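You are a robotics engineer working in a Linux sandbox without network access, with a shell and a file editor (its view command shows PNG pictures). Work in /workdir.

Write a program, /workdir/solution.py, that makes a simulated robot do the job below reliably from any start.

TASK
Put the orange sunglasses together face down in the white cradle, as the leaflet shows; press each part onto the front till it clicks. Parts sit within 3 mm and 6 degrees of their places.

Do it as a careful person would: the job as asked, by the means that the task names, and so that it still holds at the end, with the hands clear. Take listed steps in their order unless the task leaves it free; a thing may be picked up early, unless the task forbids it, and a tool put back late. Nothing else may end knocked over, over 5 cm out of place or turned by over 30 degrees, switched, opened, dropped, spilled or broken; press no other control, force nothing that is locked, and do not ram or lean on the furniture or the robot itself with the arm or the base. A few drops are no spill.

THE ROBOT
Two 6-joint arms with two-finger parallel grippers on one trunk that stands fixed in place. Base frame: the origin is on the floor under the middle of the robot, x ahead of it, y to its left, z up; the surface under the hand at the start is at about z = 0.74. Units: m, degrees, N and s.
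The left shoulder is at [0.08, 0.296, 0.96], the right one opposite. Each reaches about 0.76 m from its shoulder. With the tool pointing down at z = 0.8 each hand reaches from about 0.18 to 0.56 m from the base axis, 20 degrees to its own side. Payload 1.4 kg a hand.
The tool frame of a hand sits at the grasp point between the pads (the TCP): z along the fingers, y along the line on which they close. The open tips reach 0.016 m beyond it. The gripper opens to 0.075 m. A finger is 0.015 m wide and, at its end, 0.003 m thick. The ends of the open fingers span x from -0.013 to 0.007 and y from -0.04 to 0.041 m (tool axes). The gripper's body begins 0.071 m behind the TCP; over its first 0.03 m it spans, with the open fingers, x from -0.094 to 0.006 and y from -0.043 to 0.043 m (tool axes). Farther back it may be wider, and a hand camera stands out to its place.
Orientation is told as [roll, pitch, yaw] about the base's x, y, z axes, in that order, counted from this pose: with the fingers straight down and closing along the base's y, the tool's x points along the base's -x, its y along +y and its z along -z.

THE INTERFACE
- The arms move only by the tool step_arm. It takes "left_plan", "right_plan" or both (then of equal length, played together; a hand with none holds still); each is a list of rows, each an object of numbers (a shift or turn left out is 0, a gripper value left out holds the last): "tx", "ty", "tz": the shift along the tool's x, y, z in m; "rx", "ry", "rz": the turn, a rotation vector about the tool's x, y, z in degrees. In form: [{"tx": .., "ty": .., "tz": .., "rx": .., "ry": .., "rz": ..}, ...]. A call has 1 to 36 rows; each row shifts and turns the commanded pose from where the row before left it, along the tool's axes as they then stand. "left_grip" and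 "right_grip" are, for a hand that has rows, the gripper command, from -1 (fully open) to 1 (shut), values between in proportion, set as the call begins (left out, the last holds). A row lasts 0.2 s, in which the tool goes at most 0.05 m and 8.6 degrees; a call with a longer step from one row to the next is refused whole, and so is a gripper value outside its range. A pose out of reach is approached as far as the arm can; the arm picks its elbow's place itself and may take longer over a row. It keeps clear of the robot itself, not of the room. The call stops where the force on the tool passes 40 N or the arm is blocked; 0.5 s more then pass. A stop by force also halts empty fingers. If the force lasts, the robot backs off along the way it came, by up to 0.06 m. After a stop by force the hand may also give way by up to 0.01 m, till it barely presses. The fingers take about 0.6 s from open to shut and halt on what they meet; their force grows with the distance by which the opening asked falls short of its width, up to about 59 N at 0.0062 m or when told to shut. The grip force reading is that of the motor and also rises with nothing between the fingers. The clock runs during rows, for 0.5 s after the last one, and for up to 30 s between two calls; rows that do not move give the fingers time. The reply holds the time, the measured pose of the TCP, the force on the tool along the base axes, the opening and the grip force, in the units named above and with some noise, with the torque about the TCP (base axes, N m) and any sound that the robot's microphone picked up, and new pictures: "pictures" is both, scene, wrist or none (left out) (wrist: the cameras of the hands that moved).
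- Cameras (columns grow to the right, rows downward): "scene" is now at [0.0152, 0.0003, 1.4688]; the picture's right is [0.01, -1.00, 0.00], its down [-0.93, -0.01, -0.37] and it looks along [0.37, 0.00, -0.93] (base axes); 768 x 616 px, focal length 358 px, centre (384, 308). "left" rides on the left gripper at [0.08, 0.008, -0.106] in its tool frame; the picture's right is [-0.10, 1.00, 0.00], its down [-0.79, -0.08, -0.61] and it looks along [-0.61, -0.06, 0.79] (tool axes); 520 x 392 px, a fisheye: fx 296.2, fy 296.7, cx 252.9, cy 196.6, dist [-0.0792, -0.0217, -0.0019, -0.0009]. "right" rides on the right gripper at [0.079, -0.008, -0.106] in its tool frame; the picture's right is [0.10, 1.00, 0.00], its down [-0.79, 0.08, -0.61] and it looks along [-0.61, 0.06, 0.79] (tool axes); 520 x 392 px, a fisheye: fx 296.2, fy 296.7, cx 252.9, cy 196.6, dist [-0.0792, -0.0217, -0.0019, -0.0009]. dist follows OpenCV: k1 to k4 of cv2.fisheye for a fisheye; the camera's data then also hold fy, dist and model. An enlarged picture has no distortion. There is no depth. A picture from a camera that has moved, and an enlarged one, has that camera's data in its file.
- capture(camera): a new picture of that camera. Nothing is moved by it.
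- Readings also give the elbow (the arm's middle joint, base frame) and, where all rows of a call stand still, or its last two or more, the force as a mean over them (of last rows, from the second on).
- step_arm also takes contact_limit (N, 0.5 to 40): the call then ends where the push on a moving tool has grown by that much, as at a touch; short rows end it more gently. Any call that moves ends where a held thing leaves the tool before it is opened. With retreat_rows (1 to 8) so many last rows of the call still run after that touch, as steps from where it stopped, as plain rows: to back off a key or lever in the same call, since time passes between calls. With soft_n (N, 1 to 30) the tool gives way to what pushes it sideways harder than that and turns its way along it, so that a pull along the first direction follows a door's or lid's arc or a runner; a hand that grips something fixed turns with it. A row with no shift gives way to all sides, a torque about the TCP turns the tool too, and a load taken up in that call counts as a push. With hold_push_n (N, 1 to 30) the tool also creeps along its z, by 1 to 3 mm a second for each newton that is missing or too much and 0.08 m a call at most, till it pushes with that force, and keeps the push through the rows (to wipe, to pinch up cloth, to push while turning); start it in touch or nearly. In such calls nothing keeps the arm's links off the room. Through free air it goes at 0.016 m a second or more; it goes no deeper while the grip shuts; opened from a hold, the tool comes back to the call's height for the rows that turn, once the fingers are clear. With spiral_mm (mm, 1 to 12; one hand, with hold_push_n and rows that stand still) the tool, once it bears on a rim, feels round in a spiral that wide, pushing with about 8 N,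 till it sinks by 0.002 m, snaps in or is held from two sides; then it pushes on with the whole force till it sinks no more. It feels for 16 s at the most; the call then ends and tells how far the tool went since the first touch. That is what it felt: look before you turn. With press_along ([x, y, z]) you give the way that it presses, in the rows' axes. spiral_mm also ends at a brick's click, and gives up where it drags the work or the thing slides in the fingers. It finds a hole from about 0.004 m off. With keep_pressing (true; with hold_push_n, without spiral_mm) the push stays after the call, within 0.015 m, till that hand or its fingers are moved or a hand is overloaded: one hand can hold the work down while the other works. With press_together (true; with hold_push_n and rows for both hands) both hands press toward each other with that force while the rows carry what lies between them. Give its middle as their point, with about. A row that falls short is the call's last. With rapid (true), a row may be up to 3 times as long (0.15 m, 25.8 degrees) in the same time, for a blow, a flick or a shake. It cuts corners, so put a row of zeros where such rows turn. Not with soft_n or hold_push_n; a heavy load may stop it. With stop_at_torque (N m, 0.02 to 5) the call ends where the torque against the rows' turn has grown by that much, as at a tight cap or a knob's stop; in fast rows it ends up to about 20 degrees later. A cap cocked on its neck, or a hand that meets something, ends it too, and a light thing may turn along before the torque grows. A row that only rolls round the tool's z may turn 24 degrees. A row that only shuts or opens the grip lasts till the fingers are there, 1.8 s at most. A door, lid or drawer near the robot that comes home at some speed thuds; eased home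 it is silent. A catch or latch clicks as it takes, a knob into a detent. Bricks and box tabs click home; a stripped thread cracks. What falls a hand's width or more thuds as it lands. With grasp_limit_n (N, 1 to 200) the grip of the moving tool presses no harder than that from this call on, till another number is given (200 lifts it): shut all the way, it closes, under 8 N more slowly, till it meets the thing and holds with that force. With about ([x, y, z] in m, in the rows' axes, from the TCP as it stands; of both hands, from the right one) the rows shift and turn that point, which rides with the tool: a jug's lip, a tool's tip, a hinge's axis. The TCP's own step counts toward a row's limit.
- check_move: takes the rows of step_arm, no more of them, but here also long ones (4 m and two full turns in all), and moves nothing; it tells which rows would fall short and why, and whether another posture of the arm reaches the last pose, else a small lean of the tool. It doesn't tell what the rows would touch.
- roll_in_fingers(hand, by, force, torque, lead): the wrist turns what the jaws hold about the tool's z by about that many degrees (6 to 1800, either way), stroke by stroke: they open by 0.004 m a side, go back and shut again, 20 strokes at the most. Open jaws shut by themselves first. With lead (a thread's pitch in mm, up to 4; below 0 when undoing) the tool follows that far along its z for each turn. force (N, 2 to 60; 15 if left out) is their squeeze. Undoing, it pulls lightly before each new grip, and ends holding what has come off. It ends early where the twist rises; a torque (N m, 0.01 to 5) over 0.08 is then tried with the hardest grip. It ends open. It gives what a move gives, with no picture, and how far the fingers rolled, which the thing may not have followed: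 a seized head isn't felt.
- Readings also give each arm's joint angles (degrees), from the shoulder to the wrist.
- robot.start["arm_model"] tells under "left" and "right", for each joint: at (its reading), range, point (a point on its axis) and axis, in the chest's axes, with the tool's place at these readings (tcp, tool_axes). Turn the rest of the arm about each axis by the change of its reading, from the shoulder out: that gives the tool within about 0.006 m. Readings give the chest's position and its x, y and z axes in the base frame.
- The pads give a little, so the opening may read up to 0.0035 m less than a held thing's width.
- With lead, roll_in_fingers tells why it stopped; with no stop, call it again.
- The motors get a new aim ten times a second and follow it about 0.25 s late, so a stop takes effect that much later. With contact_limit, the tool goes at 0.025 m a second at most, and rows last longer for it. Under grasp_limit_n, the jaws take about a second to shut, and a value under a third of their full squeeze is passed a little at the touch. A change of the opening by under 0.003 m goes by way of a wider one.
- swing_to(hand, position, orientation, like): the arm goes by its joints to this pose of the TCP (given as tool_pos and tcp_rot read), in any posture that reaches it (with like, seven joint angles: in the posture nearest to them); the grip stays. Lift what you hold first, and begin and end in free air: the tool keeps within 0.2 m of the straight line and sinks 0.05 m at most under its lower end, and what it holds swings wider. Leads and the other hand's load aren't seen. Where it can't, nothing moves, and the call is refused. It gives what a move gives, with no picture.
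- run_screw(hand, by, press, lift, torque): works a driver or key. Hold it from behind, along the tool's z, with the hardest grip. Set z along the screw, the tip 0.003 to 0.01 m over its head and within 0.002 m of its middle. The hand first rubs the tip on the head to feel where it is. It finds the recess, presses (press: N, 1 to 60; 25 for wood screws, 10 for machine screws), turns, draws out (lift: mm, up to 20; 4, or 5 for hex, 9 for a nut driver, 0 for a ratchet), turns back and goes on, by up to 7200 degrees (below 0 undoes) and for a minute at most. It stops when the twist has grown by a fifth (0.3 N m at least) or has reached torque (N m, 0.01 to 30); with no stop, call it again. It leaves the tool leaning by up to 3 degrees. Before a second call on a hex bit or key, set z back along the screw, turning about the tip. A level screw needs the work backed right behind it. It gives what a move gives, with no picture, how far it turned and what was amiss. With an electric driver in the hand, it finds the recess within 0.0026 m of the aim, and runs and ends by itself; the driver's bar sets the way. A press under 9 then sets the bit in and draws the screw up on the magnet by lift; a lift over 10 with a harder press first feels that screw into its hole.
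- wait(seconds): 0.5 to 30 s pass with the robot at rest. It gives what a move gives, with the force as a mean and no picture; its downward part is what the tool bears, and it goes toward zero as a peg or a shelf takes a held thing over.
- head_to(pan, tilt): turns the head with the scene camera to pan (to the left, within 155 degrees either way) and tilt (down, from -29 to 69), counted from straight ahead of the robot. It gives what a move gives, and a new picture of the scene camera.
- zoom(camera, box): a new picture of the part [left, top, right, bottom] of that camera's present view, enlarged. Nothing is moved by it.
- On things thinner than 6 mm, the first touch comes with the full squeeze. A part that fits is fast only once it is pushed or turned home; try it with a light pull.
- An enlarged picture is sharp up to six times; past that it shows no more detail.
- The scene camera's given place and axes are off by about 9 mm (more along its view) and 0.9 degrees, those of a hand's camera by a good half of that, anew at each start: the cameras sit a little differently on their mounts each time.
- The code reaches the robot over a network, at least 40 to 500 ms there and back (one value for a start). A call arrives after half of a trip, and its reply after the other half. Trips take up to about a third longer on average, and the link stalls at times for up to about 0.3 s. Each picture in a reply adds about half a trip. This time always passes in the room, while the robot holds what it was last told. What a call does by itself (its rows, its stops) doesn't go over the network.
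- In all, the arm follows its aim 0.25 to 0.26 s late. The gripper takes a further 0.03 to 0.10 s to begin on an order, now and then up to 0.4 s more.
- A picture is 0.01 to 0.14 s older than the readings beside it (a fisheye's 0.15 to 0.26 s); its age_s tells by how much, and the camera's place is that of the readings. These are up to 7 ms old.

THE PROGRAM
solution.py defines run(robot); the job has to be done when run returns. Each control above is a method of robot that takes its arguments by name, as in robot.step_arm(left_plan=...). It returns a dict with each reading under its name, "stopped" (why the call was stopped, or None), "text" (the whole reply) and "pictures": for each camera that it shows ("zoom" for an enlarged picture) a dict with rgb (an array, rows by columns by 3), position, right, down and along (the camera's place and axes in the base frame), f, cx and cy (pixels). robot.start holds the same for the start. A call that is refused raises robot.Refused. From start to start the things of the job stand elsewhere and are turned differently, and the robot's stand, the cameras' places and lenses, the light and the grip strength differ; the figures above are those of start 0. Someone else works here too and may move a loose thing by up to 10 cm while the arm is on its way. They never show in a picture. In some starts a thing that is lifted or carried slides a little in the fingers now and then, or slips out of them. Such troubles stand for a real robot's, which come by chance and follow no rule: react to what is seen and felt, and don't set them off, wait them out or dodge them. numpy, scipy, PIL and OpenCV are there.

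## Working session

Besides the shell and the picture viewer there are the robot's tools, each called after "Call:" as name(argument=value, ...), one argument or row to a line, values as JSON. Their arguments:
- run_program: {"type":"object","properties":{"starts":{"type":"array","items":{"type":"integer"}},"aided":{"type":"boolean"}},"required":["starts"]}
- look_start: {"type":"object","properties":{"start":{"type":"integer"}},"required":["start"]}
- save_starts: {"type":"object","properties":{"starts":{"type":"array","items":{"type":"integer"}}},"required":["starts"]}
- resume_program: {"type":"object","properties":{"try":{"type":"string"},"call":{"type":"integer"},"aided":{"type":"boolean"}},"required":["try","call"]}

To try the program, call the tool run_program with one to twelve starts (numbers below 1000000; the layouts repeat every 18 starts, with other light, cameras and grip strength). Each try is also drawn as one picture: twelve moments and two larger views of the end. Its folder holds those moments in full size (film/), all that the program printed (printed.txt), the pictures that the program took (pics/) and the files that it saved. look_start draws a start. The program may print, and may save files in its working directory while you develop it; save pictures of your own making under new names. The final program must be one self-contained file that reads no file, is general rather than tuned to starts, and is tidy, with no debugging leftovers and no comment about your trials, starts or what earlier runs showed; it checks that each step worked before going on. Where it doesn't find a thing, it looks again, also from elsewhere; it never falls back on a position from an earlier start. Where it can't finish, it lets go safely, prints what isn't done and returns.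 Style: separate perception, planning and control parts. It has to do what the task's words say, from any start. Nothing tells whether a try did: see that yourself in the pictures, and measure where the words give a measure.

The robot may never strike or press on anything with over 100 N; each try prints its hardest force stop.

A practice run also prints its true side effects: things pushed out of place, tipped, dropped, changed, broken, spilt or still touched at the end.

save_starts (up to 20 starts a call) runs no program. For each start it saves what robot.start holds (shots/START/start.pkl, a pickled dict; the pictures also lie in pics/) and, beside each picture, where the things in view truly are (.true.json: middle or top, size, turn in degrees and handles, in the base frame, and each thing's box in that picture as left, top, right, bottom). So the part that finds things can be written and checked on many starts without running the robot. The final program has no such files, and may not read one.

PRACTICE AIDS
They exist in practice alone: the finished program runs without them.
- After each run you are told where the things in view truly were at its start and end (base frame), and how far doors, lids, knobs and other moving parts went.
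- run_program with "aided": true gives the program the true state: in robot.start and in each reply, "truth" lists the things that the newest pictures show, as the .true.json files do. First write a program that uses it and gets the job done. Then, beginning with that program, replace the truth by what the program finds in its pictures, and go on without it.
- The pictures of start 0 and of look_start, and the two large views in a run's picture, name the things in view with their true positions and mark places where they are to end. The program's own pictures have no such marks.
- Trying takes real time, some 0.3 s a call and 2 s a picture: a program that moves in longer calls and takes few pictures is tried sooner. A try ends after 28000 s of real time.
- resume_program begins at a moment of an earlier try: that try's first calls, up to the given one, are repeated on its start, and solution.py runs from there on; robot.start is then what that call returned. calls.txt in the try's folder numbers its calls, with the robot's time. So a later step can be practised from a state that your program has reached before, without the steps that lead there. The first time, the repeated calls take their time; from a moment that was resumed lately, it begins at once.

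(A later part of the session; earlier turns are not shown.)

```bash
cd /workdir && sed -n '/\[158 /,/== left temple/p' runs/047_start2049/log.txt | cut -c1-175 | grep -v "seen \[" | head -90; grep -n heard runs/047_start2049/trace.txt | cut -c1-200
```

```text
[158 f121 p74] found ['(341.0,77.2,740.0 yaw 20.8 tilt 0.0)']
[158 f121 p74] == nose pad right lean 15 heading 0 cost 13 False
[160 f122 p75] locate 0.69 138 (341.5,77.0,740.0 yaw 20.4 tilt 0.1)
[162 f123 p76] locate 0.65 126 (341.7,76.9,739.9 yaw 20.8 tilt 0.0)
[164 f123 p76] land 2.1 [-1.0, -1.3, 5.2]
[164 f123 p76] sounded 1.1
[165 f124 p77] locate 0.57 108 (342.1,75.8,741.0 yaw 20.7 tilt 0.0)
[167 f125 p78] locate 0.6 113 (342.1,76.2,740.9 yaw 20.6 tilt 0.1)
[170 f128 p79] load 0.79 0.6 0.0138 [ 0.   3.9 -2.3  4.2  0.2 -0.9] [ 0.   5.6 -0.2  4.1  0.2 -0.9]
[172 f129 p80] load 0.73 0.1 0.0138 [ 0.1  0.2 -0.3 -0.2  0.1 -0.2] [ 0.1  5.8 -0.5  3.9  0.2 -1.1]
[175 f137 p82] look [ 0.1  2.8 10.7  1.   0.  -1.1] 0.84 [-0.7 -0.3 -0.7 -0.2  0.2  0.2] 0.95 0.9 [ 0.2 -1.4  0.2] 1.4 
[177 f141 p83] look [ 0.3  0.3 10.3  0.5 -0.2  0.2] 0.92 [-1.  -0.2  0.6 -0.7 -0.3 -0.4] 0.95 0.87 [ 0.3 -1.5  0.3] 1.3 
[178 f141 p83] land 0.1 [-2.0, -2.4, 2.8]
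[179 f141 p83] land 1.0 [3.5, 3.5, 7.8]
[180 f141 p83] land 2.5 [-3.4, -2.2, 4.7]
[181 f145 p84] look [ 0.3 -1.7  0.5  0.1  0.2  0.3] 0.91 [-0.8  0.1 -0.2 -0.4 -0.3 -0.3] 0.98 0.84 [ 0.4 -1.6  0.3] 4.7 TOUCH
[181 f145 p84] gauged 5.3
[183 f149 p85] look [ 0.5 -1.2  7.6  0.   0.2  0. ] 0.89 [-1.1  0.7  0.9 -0.5 -0.2 -0.4] 0.95 0.85 [ 0.3 -1.3  0.3] 1.7 
[185 f153 p86] look [-0.5 -0.4  7.6 -0.1 -0.  -0.2] 0.89 [-0.8  0.   0.6 -0.4 -0.2 -0.3] 0.94 0.85 [ 0.1 -1.1  0.3] 1.4 
[187 f157 p87] look [ 0.6  0.9  8.6  0.  -0.1  0.1] 0.89 [-1.3 -0.3  0.2 -0.2 -0.1 -0. ] 0.93 0.84 [ 0.1 -1.1  0.3] 1.6 
[189 f161 p88] look [-1.1  0.5  8.6  0.   0.  -0.1] 0.9 [-0.6 -0.   0.3 -0.2 -0.1 -0.1] 0.95 0.84 [ 0.1 -1.1  0.3] 0.8 
[191 f165 p89] look [ 0.3  0.4  8.1  0.1 -0.   0.2] 0.89 [-0.7 -0.3  0.3 -0.1 -0.1 -0. ] 0.93 0.85 [ 0.2 -1.1  0.3] 1.7 
[192 f165 p89] down 5.7 [-2.6, -0.9, 12.1] clicks 0 elbow 51.1
[193 f169 p90] look [-0.2 -1.   6.6 -0.2  0.3  0.6] 0.9 [ 0.6  0.5 -1.4 -0.2 -0.2 -0.2] 0.96 0.85 [ 0.2 -1.1  0.3] 12.1 TOUCH
[193 f169 p90] gauged -0.8
[195 f170 p91] load 0.73 0.8 0.0138 [ 0.   2.1 -0.5  7.8 -0.2  0.6] [ 0.2  3.5  3.6 11.9 -0.1 -0.3]
[197 f174 p92] look [ 0.2 -0.3 13.9  0.6  0.   0.1] 0.8 [-0.4  1.3  1.3 -0.6 -0.1 -0.5] 0.94 0.84 [-0.  -0.3  0.2] 1.5 
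[199 f178 p93] look [ 1.1 -0.4  9.4  0.  -0.3  0. ] 0.89 [-0.9 -0.1  0.6  0.1  0.1  0.1] 0.94 0.82 [ 0.  -0.3  0.1] 1.3 
[201 f182 p94] look [-0.6  0.3  9.2 -0.1  0.1 -0.3] 0.89 [-0.  -0.   0.4  0.  -0.1 -0. ] 0.95 0.84 [-0.  -0.2  0.2] 2.2 
[202 f182 p94] down 1.0 [-0.3, -1.4, 4.1] clicks 0 elbow 49.9
[203 f186 p95] look [-0.5 -1.4  1.1 -0.8  0.1 -0. ] 0.89 [ 0.3  0.3 -0.6  0.1 -0.   0. ] 0.95 0.83 [ 0.1 -0.3  0.1] 4.1 TOUCH
[211 f190 p96] finger 1.0 [-2.6, -0.4, 2.5] 0
[212 f190 p96] press 3.0 [-4.7, -3.6, 7.2] 0
[213 f190 p96] press 5.8 [0.6, 1.4, 14.9] 0
[214 f190 p96] press 9.0 [-0.2, 0.5, 18.8] 0
[215 f190 p96] press 12.3 [-4.4, -3.0, 23.3] 1
[219 f191 p98] found ['(294.1,-27.7,740.0 yaw 34.5 tilt 0.0)']
[219 f191 p98] == brow bar left lean 0 heading -90 cost 3 False
[222 f192 p99] locate 0.62 130 (292.4,-31.8,738.6 yaw 34.5 tilt 0.3)
[225 f193 p100] locate 0.72 152 (292.0,-31.4,738.8 yaw 34.4 tilt 0.6)
[227 f194 p101] locate 0.75 158 (293.0,-31.1,738.4 yaw 34.4 tilt 0.2)
[230 f195 p102] load 0.85 1.2 0.0083 [-1.3 -0.   0.  -0.  -0.1  0.3] [ 1.6 -0.   1.  -0.  -0.5  0.3]
[233 f196 p103] load 0.98 0.1 0.0083 [-0.1 -0.   0.2 -0.1  0.2 -0.2] [ 1.5 -0.   1.2 -0.1 -0.3  0.1]
[236 f204 p105] look [-1.7  2.7 18.2  0.2  0.6 -0.1] 0.89 [ 0.2 -0.3 -0.2 -0.8  0.  -0.2] 0.99 0.73 [ 0.5  0.6 -0.2] 1.8 
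[238 f208 p106] look [-0.4 -1.2 13.2 -0.5  0.3 -0.3] 0.85 [ 0.2 -0.1  0.5 -0.4 -0.1  0.1] 0.99 0.7 [ 0.7  0.7 -0.1] 0.5 
[240 f212 p107] look [ 1.9  0.3 12.2 -0.1 -0.1  0.2] 0.85 [ 0.1 -0.  -0.3 -0.3  0.  -0. ] 0.99 0.74 [ 0.5  0.7 -0.2] 0.9 
[241 f212 p107] land 1.6 [3.1, -2.8, 6.5]
[242 f212 p107] land 3.4 [-3.4, 2.3, 8.0]
[243 f216 p108] look [ 1.3 -0.4  4.1 -0.2  0.3 -0. ] 0.83 [ 0.3 -0.3 -1.  -0.3 -0.1 -0.1] 0.96 0.71 [ 0.3  0.7 -0.1] 8.0 TOUCH
[243 f216 p108] gauged 1.7
[245 f220 p109] look [-1.   0.7  7.6 -0.3 -0.1 -0.1] 0.8 [-0.3  0.4  0.3  0.2  0.1  0.1] 0.97 0.85 [ 0.   0.5 -0. ] 2.3 
[247 f224 p110] look [-0.8  0.2  8.3  0.3 -0.3  0.1] 0.91 [ 0.6 -0.2  0.  -0.3  0.2 -0.2] 0.96 0.85 [ 0.1  0.5 -0.1] 1.5 
[249 f228 p111] look [ 1.3 -1.6  8.1  0.1  0.1 -0.1] 0.9 [ 0.2  0.3 -0.  -0.2  0.1  0. ] 0.97 0.78 [ 0.3  0.5 -0.2] 0.6 
[251 f232 p112] look [ 0.3  1.   9.5 -0.1  0.2  0. ] 0.83 [-0.2 -0.1  0.2 -0.2  0.   0. ] 0.97 0.84 [-0.1  0.4 -0. ] 1.5 
[253 f236 p113] look [-0.5  0.7  9.3  0.3 -0.3  0.3] 0.91 [ 0.1 -0.3 -0.5 -0.4  0.3 -0.2] 0.96 0.88 [-0.1  0.4 -0.1] 2.1 
[255 f240 p114] look [ 0.1  0.3  7.9 -0.2 -0.1 -0.1] 0.91 [-0.1  0.3 -0.1 -0.2  0.   0. ] 0.96 0.85 [-0.   0.3 -0.1] 1.1 
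[256 f240 p114] down 0.7 [4.3, -2.8, 6.9] clicks 1 elbow 58.0
[257 f240 p114] POP
[263 f244 p115] finger 1.3 [5.4, -3.3, 8.5] 0
[264 f244 p115] press 4.4 [-0.4, 0.2, 11.1] 0
[265 f244 p115] press 7.8 [0.3, -2.5, 15.0] 0
[266 f244 p115] press 10.9 [-1.9, -0.3, 19.6] 0
[267 f244 p115] press 13.6 [-1.8, -3.0, 25.6] 0
[273 f248 p116] finger 0.8 [-2.0, 0.7, 3.0] 0
[274 f248 p116] press 4.0 [-0.3, -1.0, 12.2] 0
[275 f248 p116] press 7.3 [2.7, -2.9, 16.1] 0
[276 f248 p116] press 10.3 [-0.4, -4.1, 21.4] 0
[277 f248 p116] press 13.1 [-2.1, -1.8, 24.7] 0
[283 f252 p117] finger 0.4 [-2.2, -0.1, 2.5] 0
[284 f252 p117] press 3.8 [-3.9, 2.0, 8.2] 0
[285 f252 p117] press 7.0 [-1.2, -0.6, 15.9] 0
[286 f252 p117] press 10.2 [0.0, -1.7, 21.0] 0
[287 f252 p117] press 12.9 [-1.6, -2.3, 24.8] 0
[294 f256 p118] finger 1.2 [1.9, -3.1, 8.4] 1
[297 f260 p119] check [0.1 0.5 0.1] True
[301 f262 p122] found ['(525.0,-177.8,760.0 yaw -73.6 tilt 0.0)', '(506.8,-120.3,760.0 yaw -73.2 tilt 0.0)']
[301 f262 p122] == left temple right lean 40 heading 0 cost 29 False
49:96 step_arm left {'left_plan': 7} t 191.2 [0.4074, 0.0205, 0.7834] [1.7, -0.7, 6.3] 0.0 12.7 None ['heard: snap']
72:133 step_arm left {'left_plan': 7} t 274.7 [0.4075, 0.0894, 0.7827] [-1.7, 1.1, 3.9] 0.0 13.2 None ['heard: snap']
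118:215 step_arm right {'right_plan': 4} t 440.6 [0.4153, 0.0503, 0.794] [-4.4, -3.0, 23.3] 0.0 39.8 None ['heard: snap']
141:256 step_arm left {'left_plan': 6} t 528.8 [0.4333, 0.0405, 0.7815] [4.3, -2.8, 6.9] 0.0083 39.1 None ['heard: snap']
142:257 step_arm left {'left_plan': 4, 'left_grip': 0.59} t 530.3 [0.4347, 0.0397, 0.7813] [-1.8, 1.8, 4.2] 0.0154 0.0 None ['heard: pop']
175:294 step_arm left {'left_plan': 7} t 601.7 [0.4089, 0.0214, 0.7833] [1.9, -3.1, 8.4] 0.0 40.1 None ['heard: snap']
195:334 step_arm right {'right_plan': 4} t 678.3 [0.4177, 0.1169, 0.8582] [-1.3, -2.2, 4.5] 0.0042 52.1 None ['heard: snap']
216:373 step_arm right {'right_plan': 4} t 754.3 [0.4199, -0.0192, 0.8563] [-0.9, 0.7, 2.4] 0.0038 51.5 None ['heard: snap']
```

```bash
cd /workdir; cat build.sh; wc -l src/*.py; grep -n "note(" src/*.py | wc -l; grep -n "note(" src/*.py
```

```text
#!/bin/bash
# usage: build.sh [experiment.py] | build.sh final
cd /workdir
if [ "$1" = final ]; then cat src/*.py > solution.py
elif [ -n "$1" ]; then cat src/[0-8]*.py "$1" dev/hook.py > solution.py
else cat src/*.py dev/hook.py > solution.py; fi
python3 -m py_compile solution.py && wc -l solution.py
    86 src/00_head.py
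   122 src/10_shapes.py
   102 src/15_things.py
   294 src/20_track.py
   253 src/30_scene.py
   216 src/35_eye.py
    93 src/40_chain.py
   313 src/45_plan.py
   216 src/50_hand.py
   599 src/60_job.py
  2294 total
30
src/20_track.py:195:    note(None, fit, swells)
src/35_eye.py:113:        note('calib', round(fit.support, 2), tw(given @ inverse(fit.place)))
src/35_eye.py:140:        note('locate', round(fit.support, 2), fit.count, pw(self.camera @ fit.place))
src/35_eye.py:159:        note(None, self, (round(best.support, 2), tw(inverse(expected) @ best.place)))
src/35_eye.py:177:        note(None, self, (*self.swells, round(walls.support, 2), round(front.support, 2)))
src/50_hand.py:38:            if 'pop' in heard: note('POP')
src/50_hand.py:181:            note('land', round(self.lag * 1e3, 1), self.reading('ft_force'))
src/50_hand.py:191:            note('drag', round(self.lag * 1e3, 1), self.reading('ft_force'))
src/50_hand.py:201:            note('press', round(self.lag * 1e3, 1), self.reading('ft_force'), self.robot.clicks - clicks)
src/60_job.py:104:        note('cradle', pw(self.work.cradle), self.scene.leaflet is not None and pw(self.scene.leaflet))
src/60_job.py:112:            note('cradle', pw(seen[-1]), np.round(hand.chain.errors * np.r_[[57.3] * 6, 1e3, 1e3], 1))
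src/60_job.py:119:            note('check', tw(self.work.play)[[0, 1, 5]], seen)
src/60_job.py:144:            note('slide', tw(work.play)[[0, 1, 5]], round(hand.lag * 1e3, 1), hand.reading('ft_force')[2])
src/60_job.py:162:                note('temples moved', [pw(place) for place in self.loose_temples])
src/60_job.py:163:            note('found', [pw(place) for place in found])
src/60_job.py:168:                note('found above', pw(place))
src/60_job.py:206:        note('seen', tw(inverse(seen @ self.grip.tool) @ self.hand.tool))
src/60_job.py:227:        note('sounded', round((self.source[2, 3] - TABLE_Z) * 1e3, 1))
src/60_job.py:243:        note('clear', None if move is None else np.round(move * 1e3))
src/60_job.py:290:        note('rehearse', *self.hand.eye.swells)
src/60_job.py:309:        note('load', round(fit.support, 2), round(slid * 1e3, 1), load.width, tw(inverse(load.place) @ fit.place), tw(load.grip.tool @ fit.place))
src/60_job.py:353:        note('look', tw(lies), *self.hand.eye.swells, tw(self.work.play)[[0, 1, 5]], self.hand.reading('ft_force')[2], 'TOUCH' * int(self.hand.lag > 0))
src/60_job.py:402:        note('gauged', round((self.step.depth - lies[2, 3]) * 1e3, 1))
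src/60_job.py:425:                note('note', 'unseen')
src/60_job.py:436:        note('down', round(hand.lag * 1e3, 1), hand.reading('ft_force'), 'clicks', int(self.clicked()), 'elbow', hand.angles[2])
src/60_job.py:466:        note('finger', round(hand.lag * 1e3, 1), hand.reading('ft_force'), hand.robot.clicks - clicks)
src/60_job.py:491:        note('home', round(apart * 1e3, 1))
src/60_job.py:519:        note('front', round(flat.support, 2), tw(flat.place), round(leaning.support, 2), tw(leaning.place))
src/60_job.py:547:        note('==', step.name, transfer.hand.side, 'lean', transfer.grip.lean, 'heading', transfer.grip.heading, 'cost', round(transfer.cost), transfer.stop is not None and pw(transfer.stop))
src/60_job.py:570:                note('TROUBLE', trouble)
```

```bash
cd /workdir; cat src/00_head.py src/10_shapes.py src/15_things.py; cat dev/hook.py
```

```text
"""Assembles the orange sunglasses in the white cradle, in the order of the leaflet."""

from contextlib import suppress
from itertools import product

import cv2
import numpy as np
from scipy.spatial.transform import Rotation

MM = 0.001
UP = np.array([0.0, 0.0, 1.0])


# ======================================================================================
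# Geometry: poses are 4 x 4 matrices, lengths metres, angles degrees
# ======================================================================================

def pose(rotation=None, position=(0, 0, 0)):
    matrix = np.eye(4)
    if rotation is not None:
        matrix[:3, :3] = rotation
    matrix[:3, 3] = position
    return matrix


def shift(x=0.0, y=0.0, z=0.0):
    return pose(None, (x, y, z))


def turn(axis, degrees):
    return pose(Rotation.from_euler(axis, degrees, degrees=True).as_matrix())


def inverse(matrix):
    return pose(matrix[:3, :3].T, -matrix[:3, :3].T @ matrix[:3, 3])


def apply(matrix, points):
    return np.asarray(points) @ matrix[:3, :3].T + matrix[:3, 3]


def rotation_vector(matrix):
    return Rotation.from_matrix(matrix[:3, :3]).as_rotvec()


def angle_of(matrix):
    return np.degrees(np.linalg.norm(rotation_vector(matrix)))


def yaw_of(matrix):
    return np.degrees(np.arctan2(matrix[1, 0], matrix[0, 0]))


def tilt_of(matrix):
    return np.degrees(np.arccos(np.clip(matrix[2, 2], -1, 1)))


def raised(place, height):
    return shift(z=height) @ place


def levelled(place):
    """A pose's shadow on the plane z = 0."""
    return shift(*place[:2, 3]) @ turn("z", yaw_of(place))


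def is_tilted(place):
    return tilt_of(place) > 3.5


def to_twist(matrix):
    """The six numbers of a small motion: shift (m) and rotation vector (radians)."""
    return np.r_[matrix[:3, 3], rotation_vector(matrix)]


def from_twist(twist):
    return pose(Rotation.from_rotvec(twist[3:]).as_matrix(), twist[:3])


def unit(vectors):
    return vectors / np.maximum(np.linalg.norm(vectors, axis=-1, keepdims=True), 1e-12)


def wrap(degrees, period=360.0):
    return (degrees + period / 2) % period - period / 2


# ======================================================================================
# Perception: shapes of the things (outlines in millimetres, counter-clockwise)
# ======================================================================================

def oval(half_x, half_y, power, x=0.0, y=0.0, count=40):
    """A superellipse."""
    angle = np.arange(count) * 2 * np.pi / count
    cos, sin = np.cos(angle), np.sin(angle)
    return np.c_[x + half_x * np.sign(cos) * np.abs(cos) ** (2 / power),
                 y + half_y * np.sign(sin) * np.abs(sin) ** (2 / power)]


def grown(outline, by):
    """A smooth outline moved outward by a distance."""
    along = unit(np.roll(outline, -1, 0) - np.roll(outline, 1, 0))
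    return outline + by * along[:, ::-1] * [1, -1]


def arc(x, y, radius, start, end, count=5):
    angle = np.radians(np.linspace(start, end, count))
    return np.c_[x + radius * np.cos(angle), y + radius * np.sin(angle)]


def box(half_x, half_y, radius=0.0, x=0.0, y=0.0):
    corners = [arc(x + sx * (half_x - radius), y + sy * (half_y - radius), radius,
                   90 * i, 90 * i + 90, 5 if radius else 1)
               for i, (sx, sy) in enumerate([(1, 1), (-1, 1), (-1, -1), (1, -1)])]
    return np.vstack(corners)


def mirrored(half):
    """A whole outline from its right half, given from the bottom to the top."""
    return np.vstack([half, half[::-1] * [-1, 1]])


class Prism:
    """An outline, with or without holes, drawn out from one height to another."""

    def __init__(self, outline, low, high, holes=(), top=None, place=np.eye(4)):
        def ring(flat, height):
            return apply(place, np.c_[flat, np.full(len(flat), height)] * MM)

        self.axis = place[:3, 2]
        self.rings = [(ring(outline, low), ring(outline if top is None else top, high))]
        self.rings += [(ring(hole[::-1], low), ring(hole[::-1], high)) for hole in holes]

    def edges(self):
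        """Yields the edges' starts and ends, the normals of their two faces, and if they bound a hole."""
        for number, (low, high) in enumerate(self.rings):
            next_low, next_high = np.roll(low, -1, 0), np.roll(high, -1, 0)
            wall = unit(np.cross(next_low - low, high - low))
            lid, inner = np.tile(self.axis, (len(low), 1)), np.full(len(low), number > 0)
            yield high, next_high, wall, lid, inner
            yield low, next_low, wall, -lid, inner
            yield low, high, wall, np.roll(wall, 1, 0), inner


class Shape:
    """A solid made of prisms, with points strewn along its edges.

    Its contour is the silhouette or, with lids_only, the rim of its top faces. Of a thing that
    is sunk into another, the outer edges count only above a height.
    """

    def __init__(self, prisms, tone, bevel=0.0, spacing=1.0, lids_only=False, above=-1.0):
        self.prisms, self.tone, self.lids_only = prisms, tone, lids_only
        self.bevel = bevel * MM
        groups = [edge for prism in prisms
                  for i, edge in enumerate(prism.edges()) if i % 3 == 0 or not lids_only]
        start, end, first, second, inner = (np.concatenate(column) for column in zip(*groups))
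        length = np.linalg.norm(end - start, axis=1)
        counts = np.maximum(1, np.round(length / (spacing * MM))).astype(int)
        index = np.repeat(np.arange(len(start)), counts)
        part = np.concatenate([(np.arange(n) + 0.5) / n for n in counts])[:, None]
        self.first, self.second = first[index], second[index]
        self.tangents = unit(end - start)[index]
        inward = (self.first + self.second) / (1.001 + np.sum(self.first * self.second, 1))[:, None]
        self.points = start[index] * (1 - part) + end[index] * part - self.bevel * inward
        self.exposed = inner[index] | (self.points[:, 2] > above * MM)
        self.middle = (self.points.min(0) + self.points.max(0)) / 2

    def draw(self, view, place, mask=None):
        """Fills the shape's silhouette into a mask; place is its pose in the camera's frame."""
        mask = np.zeros(view.size[::-1], np.uint8) if mask is None else mask
        for prism in self.prisms:
            rings = [[np.round(np.clip(view.project(apply(place, ring)), -9e3, 9e3) * 8).astype(np.int32)
                      for ring in pair] for pair in prism.rings]
            for level in (1,) if self.lids_only else (0, 1):
                cv2.fillPoly(mask, [pair[level] for pair in rings], 1, shift=3)
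            if not self.lids_only:
                for low, high in rings:
                    for wall in np.stack([low, np.roll(low, -1, 0), np.roll(high, -1, 0), high], 1):
                        cv2.fillConvexPoly(mask, wall, 1, shift=3)
        return mask

    def contour_points(self, place, chosen):
        """The chosen edge points in the camera's frame, with the contour's outward normals."""
        points = apply(place, self.points[chosen])
        outward = (self.first if self.lids_only else self.first + self.second)[chosen] @ place[:3, :3].T
        normals = unit(np.cross(self.tangents[chosen] @ place[:3, :3].T, points))
        normals *= np.sign(np.sum(normals * outward, 1))[:, None]
        return points + self.bevel * normals, normals

    def contour(self, view, place, hidden=None):
        """Indices of the edge points that lie on the contour and in sight."""
        if self.lids_only:
            chosen = np.arange(len(self.points))
        else:
            sight = self.points - inverse(place)[:3, 3]
            grazed = np.sum(self.first * sight, 1) * np.sum(self.second * sight, 1) < 0
            chosen = np.flatnonzero(grazed & self.exposed)
        points, normals = self.contour_points(place, chosen)
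        pixels, across = view.project_edges(points, normals)
        inside = view.contains(pixels, 4) & (points[:, 2] > 0.02)
        chosen, pixels, across = chosen[inside], pixels[inside], across[inside]
        reach = 2.2 + 0.5 * self.bevel * view.focal / points[inside, 2:]
        clear = view.lookup(self.draw(view, place), pixels + across * reach) == 0
        if hidden is not None:
            clear &= view.lookup(hidden, pixels) == 0
        return chosen[clear]



TABLE_Z = 0.74
SIDES = (1, -1)
LENS_X, WALL_Z, LEDGE_Z, FACE_Z, SOCKET_Z, PEG, TANG = 34.5, 2.0, 3.1, 5.1, 14.2, 5.8, 9.0
LEAFLET_WIDTH, LEAFLET_DEPTH, LEAFLET_HEIGHT = 0.42, 0.193, 0.265


def front_outline(margin=0.0):
    """The outline of the front; its origin lies between the lenses, its y points to the brow."""
    rim = oval(30.75 + margin, 25.36 + margin, 2.6, LENS_X)
    end = [[64.9 + margin, 7.1 - margin], [73.5 + margin, 7.1 - margin],
           [73.5 + margin, 23 + margin], [66 + margin, 23 + margin]]
    return mirrored(np.vstack([[[3.5 - margin, 2.1 - margin]], rim[20:], rim[:1], end,
                               arc(59, 24.15, 7 + margin, 0, 90)]))


def socket_prisms(place):
    return [Prism(box(6.05, 7.95, 0, side * 67.45, 15.05), 0, SOCKET_Z, place=place) for side in SIDES]


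def front_shape(empty_rims=SIDES, above=-1.0, place=np.eye(4)):
    """The front, with holes in the rims that have no lens."""
    solids = [(front_outline(), 0, FACE_Z, [oval(26.4, 20.9, 2.8, side * LENS_X) for side in empty_rims])]
    for side in empty_rims:
        solids.append((oval(27, 21.5, 2.8, side * LENS_X), 0, LEDGE_Z, [oval(24, 18.5, 2.9, side * LENS_X)]))
    for side in SIDES:
        solids.append((oval(1.8, 1.8, 2, side * 22, 26, 12), FACE_Z, FACE_Z + PEG))
    return Shape([Prism(*solid, place=place) for solid in solids] + socket_prisms(place), "orange", 0.7, above=above)


def lens_outline(x=0.0):
    return oval(25.85, 20.35, 2.8, x)


def glazing_shape(sides, place):
    """What stands out of the front of the lenses in it."""
    return Shape([Prism(lens_outline(side * LENS_X), FACE_Z - 0.4, LEDGE_Z + 4, place=place) for side in sides],
                 "green", 0.7)


def cradle_shape():
    """The two walls of the cradle, in the frame of the front that lies in it."""
    slot, near, far = 18.1, -39.8, 46.0
    pocket = front_outline(1.09)
    pocket = pocket[:len(pocket) // 2]
    pocket = pocket[pocket[:, 0] > slot + 1]
    wall = np.vstack([[[slot, near]], arc(80, near + 7.9, 7.9, -90, 0), arc(80, far - 7.9, 7.9, 0, 90),
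                      [[slot, far], [slot, pocket[-1, 1]]], pocket[::-1], [[slot, -23.0]]])
    return Shape([Prism(wall, 0, WALL_Z), Prism(wall[::-1] * [-1, 1], 0, WALL_Z)], "white", lids_only=True)


def cradle_top():
    return Shape([Prism(box(87.9, 42.9, 7.9, 0, 3.1), 0, WALL_Z)], "white", spacing=2, lids_only=True)


def pad_shape():
    top = mirrored(np.vstack([[[3.2, -7.45]], arc(8.73, -18.38, 2.06, -163, 17, 7), [[6.45, -4]],
                              arc(4.55, 5.6, 1.9, 0, 90)]))
    return Shape([Prism(top, 7, 13), Prism(box(6.45, 7.5, 1.9), 0, 7)], "cream", 0.5, 0.6)


def temple_shape(tang):
    """A temple on end; its origin lies on the shoulder above the tang, its hook points to -y."""
    outline = np.array([[5.7, 0], [3.26, 92.4], [-17.1, 129.6], [-24.1, 125.7], [-3.26, 90.7], [-5.7, 0]])
    on_edge = pose([[0, 0, 1], [1, 0, 0], [0, 1, 0]])
    return Shape([Prism(outline, -2.5, 2.5, place=on_edge)] + [Prism(box(2, 3.5), -TANG, 1)] * tang, "orange", 0.6)


def finger_shape(opening, whole=False):
    """The fingertips in the tool's frame or, if whole, all of the gripper that its camera sees."""
    levels = [(-30, 1.37, 15.29), (-11.18, 0.21, 7.71), (16, 0, 2.85)]  # height, inner and outer face
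    prisms = []
    if whole:
        levels.insert(0, (-58, 1.4, 30))
        prisms.append(Prism(box(53, 70, 0, -41), -100, -54))
    for side in SIDES:
        def section(z, inner, outer):
            far, inner, outer = -4.07 - 0.94 * (16 - z), opening / 2 / MM + inner, opening / 2 / MM + outer
            return np.array([[far, inner], [7, inner], [7, outer], [far, outer]])[::side] * [1, side]

        prisms += [Prism(section(*low), low[0], high[0], top=section(*high))
                   for low, high in zip(levels, levels[1:])]
    return Shape(prisms, "black", 0.1, 0.7)


class Kind:
    """A sort of thing: its shape, the heights above the table at which it rests, its symmetry,
    how far it is apt to lean when it has been dropped or jolted, and how well it stands out from shadows."""

    def __init__(self, name, shape, rests, period=360, tilt=0, whole=None, vividness=1.0):
        self.name, self.shape, self.period, self.tilt, self.vividness = name, shape, period, tilt, vividness
        self.whole = whole or shape  # with what is not of its colour
        self.rests = [TABLE_Z + rest * MM for rest in rests]


CRADLE = Kind("cradle", cradle_shape(), [22])
FRONT = Kind("front", front_shape(), [24, 0], tilt=14)
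LENS = Kind("lens", Shape([Prism(lens_outline(), 0, 4)], "green", 0.7), [24, 0], 180, 16)
PAD = Kind("nose pad", pad_shape(), [0], vividness=0.6)
BAR = Kind("brow bar", Shape([Prism(box(42.5, 4.5, 4.4), 0, 12)], "black", 0.7), [0], 180, vividness=0.8)
TEMPLE = Kind("temple", temple_shape(tang=False), [20], whole=temple_shape(tang=True))

# ---------------------------------------------------------------- development only
import pickle as _pk, time as _tm, traceback as _tb
from PIL import Image as _Im
_FITS=[];_N=[0];_T0=[0]
def tw(M): return np.round(to_twist(M)*[1e3,1e3,1e3,57.3,57.3,57.3],1)
def pw(M): return f"({M[0,3]*1e3:.1f},{M[1,3]*1e3:.1f},{M[2,3]*1e3:.1f} yaw {yaw_of(M):.1f} tilt {tilt_of(M):.1f})"
class _Proxy:
    def __init__(s,r): s._r=r;s.start=r.start;s.Refused=r.Refused;s.truth=r.start.get('truth');s.log=open('trace.txt','w')
    def __getattr__(s,n):
        f=getattr(s._r,n)
        def g(**k):
            r=f(**k);_N[0]+=1
            for c,p in (r.get('pictures') or {}).items(): p['tag']=f'p{_T0[0]}';_T0[0]+=1
            if r.get('truth'): s.truth=r['truth']
            if n not in('zoom','capture','head_to','check_move'):
                sd='left' if 'left_plan' in k else 'right'
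                extra=[l for l in r['text'].split('\n') if not l.startswith(('left_','right_','time_s','chest','head','truth','left joints','right joints'))]
                print(_N[0],n,sd,{a:(len(b) if a.endswith('plan') else np.round(b,2).tolist()) for a,b in k.items()},'t',r['time_s'],r.get(sd+'_tool_pos'),r.get(sd+'_ft_force'),r.get(sd+'_opening'),r.get(sd+'_grip_force'),r['stopped'],extra,file=s.log,flush=True)
            return r
        return g
_vi=View.__init__
def _vinit(s,p,*a): _vi(s,p,*a);s.gain=a[0] if a else None;s.tag=p.get('tag','000')
View.__init__=_vinit
_refine=refine;_acquire=acquire;_depth=[0]
def _record(sights,fit,prior,slack):
    ims=[]
    for v in {id(x[1]):x[1] for x in sights}.values():
        im=np.clip(v.rgb,0,255).astype(np.uint8).copy()
        for sh,vv,h in sights:
            if vv is v:
                px,_=v.project_edges(*sh.contour_points(fit.place,sh.contour(v,fit.place,h)))
                for u in px: cv2.circle(im,tuple(np.round(u*8).astype(int)),6,(0,255,255),-1,cv2.LINE_AA,3)
        cv2.putText(im,f'{len(_FITS)} {v.tag} {fit.support:.2f} {fit.count} {np.round(getattr(fit,"swells",np.zeros(1))*1e3,2)}',(4,24),0,.8,(255,255,0),2);ims.append(im)
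    w=sum(i.shape[1] for i in ims);out=np.zeros((max(i.shape[0] for i in ims),w,3),np.uint8);x=0
    for i in ims: out[:i.shape[0],x:x+i.shape[1]]=i;x+=i.shape[1]
    _Im.fromarray(out).save(f'fit_{len(_FITS):03d}.jpg',quality=88)
    _FITS.append(dict(tags=[x[1].tag for x in sights],tones=[x[0].tone for x in sights],gain=[x[1].gain for x in sights],place=fit.place,prior=prior,slack=slack,swells=getattr(fit,"swells",None),support=fit.support,count=fit.count,hidden=[None if x[2] is None else np.packbits(x[2]>0) for x in sights]))
def refine(sights,place,prior,slack,*a,**k):
    f=_refine(sights,place,prior,slack,*a,**k)
    if not _depth[0]:_record(sights,f,prior,slack)
    return f
def acquire(sights,place,span,yaws,slack,*a,**k):
    _depth[0]+=1
    try: f=_acquire(sights,place,span,yaws,slack,*a,**k)
    finally:_depth[0]-=1
    _record(sights,f,place,slack);return f
_run=run
def run(robot):
    try: _run(_Proxy(robot))
    except Exception: print(_tb.format_exc());_b.print(_tb.format_exc()[-200:])
    finally: _pk.dump(_FITS,open('fits.pkl','wb'))
    if robot.start.get('truth'):
        for t in robot.head_to(pan=0,tilt=57)['truth']:
            if t['name'] in('frame front','sun lens','nose pad','brow bar','temple arm'): print('END',t['name'],t['centre'],t['yaw'],t['tilt'])
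import builtins as _b
_LOG=[]
def print(*a,file=None,**k):
    if not _LOG:_LOG.append(open("log.txt","w"))
    _b.print(*a,file=file or _LOG[0],flush=True)
def note(*a):
    if a[0] is None: a[1].swells=a[2];return
    print(f'[{_N[0]} f{len(_FITS)-1} p{_T0[0]-1}]',*a)
```

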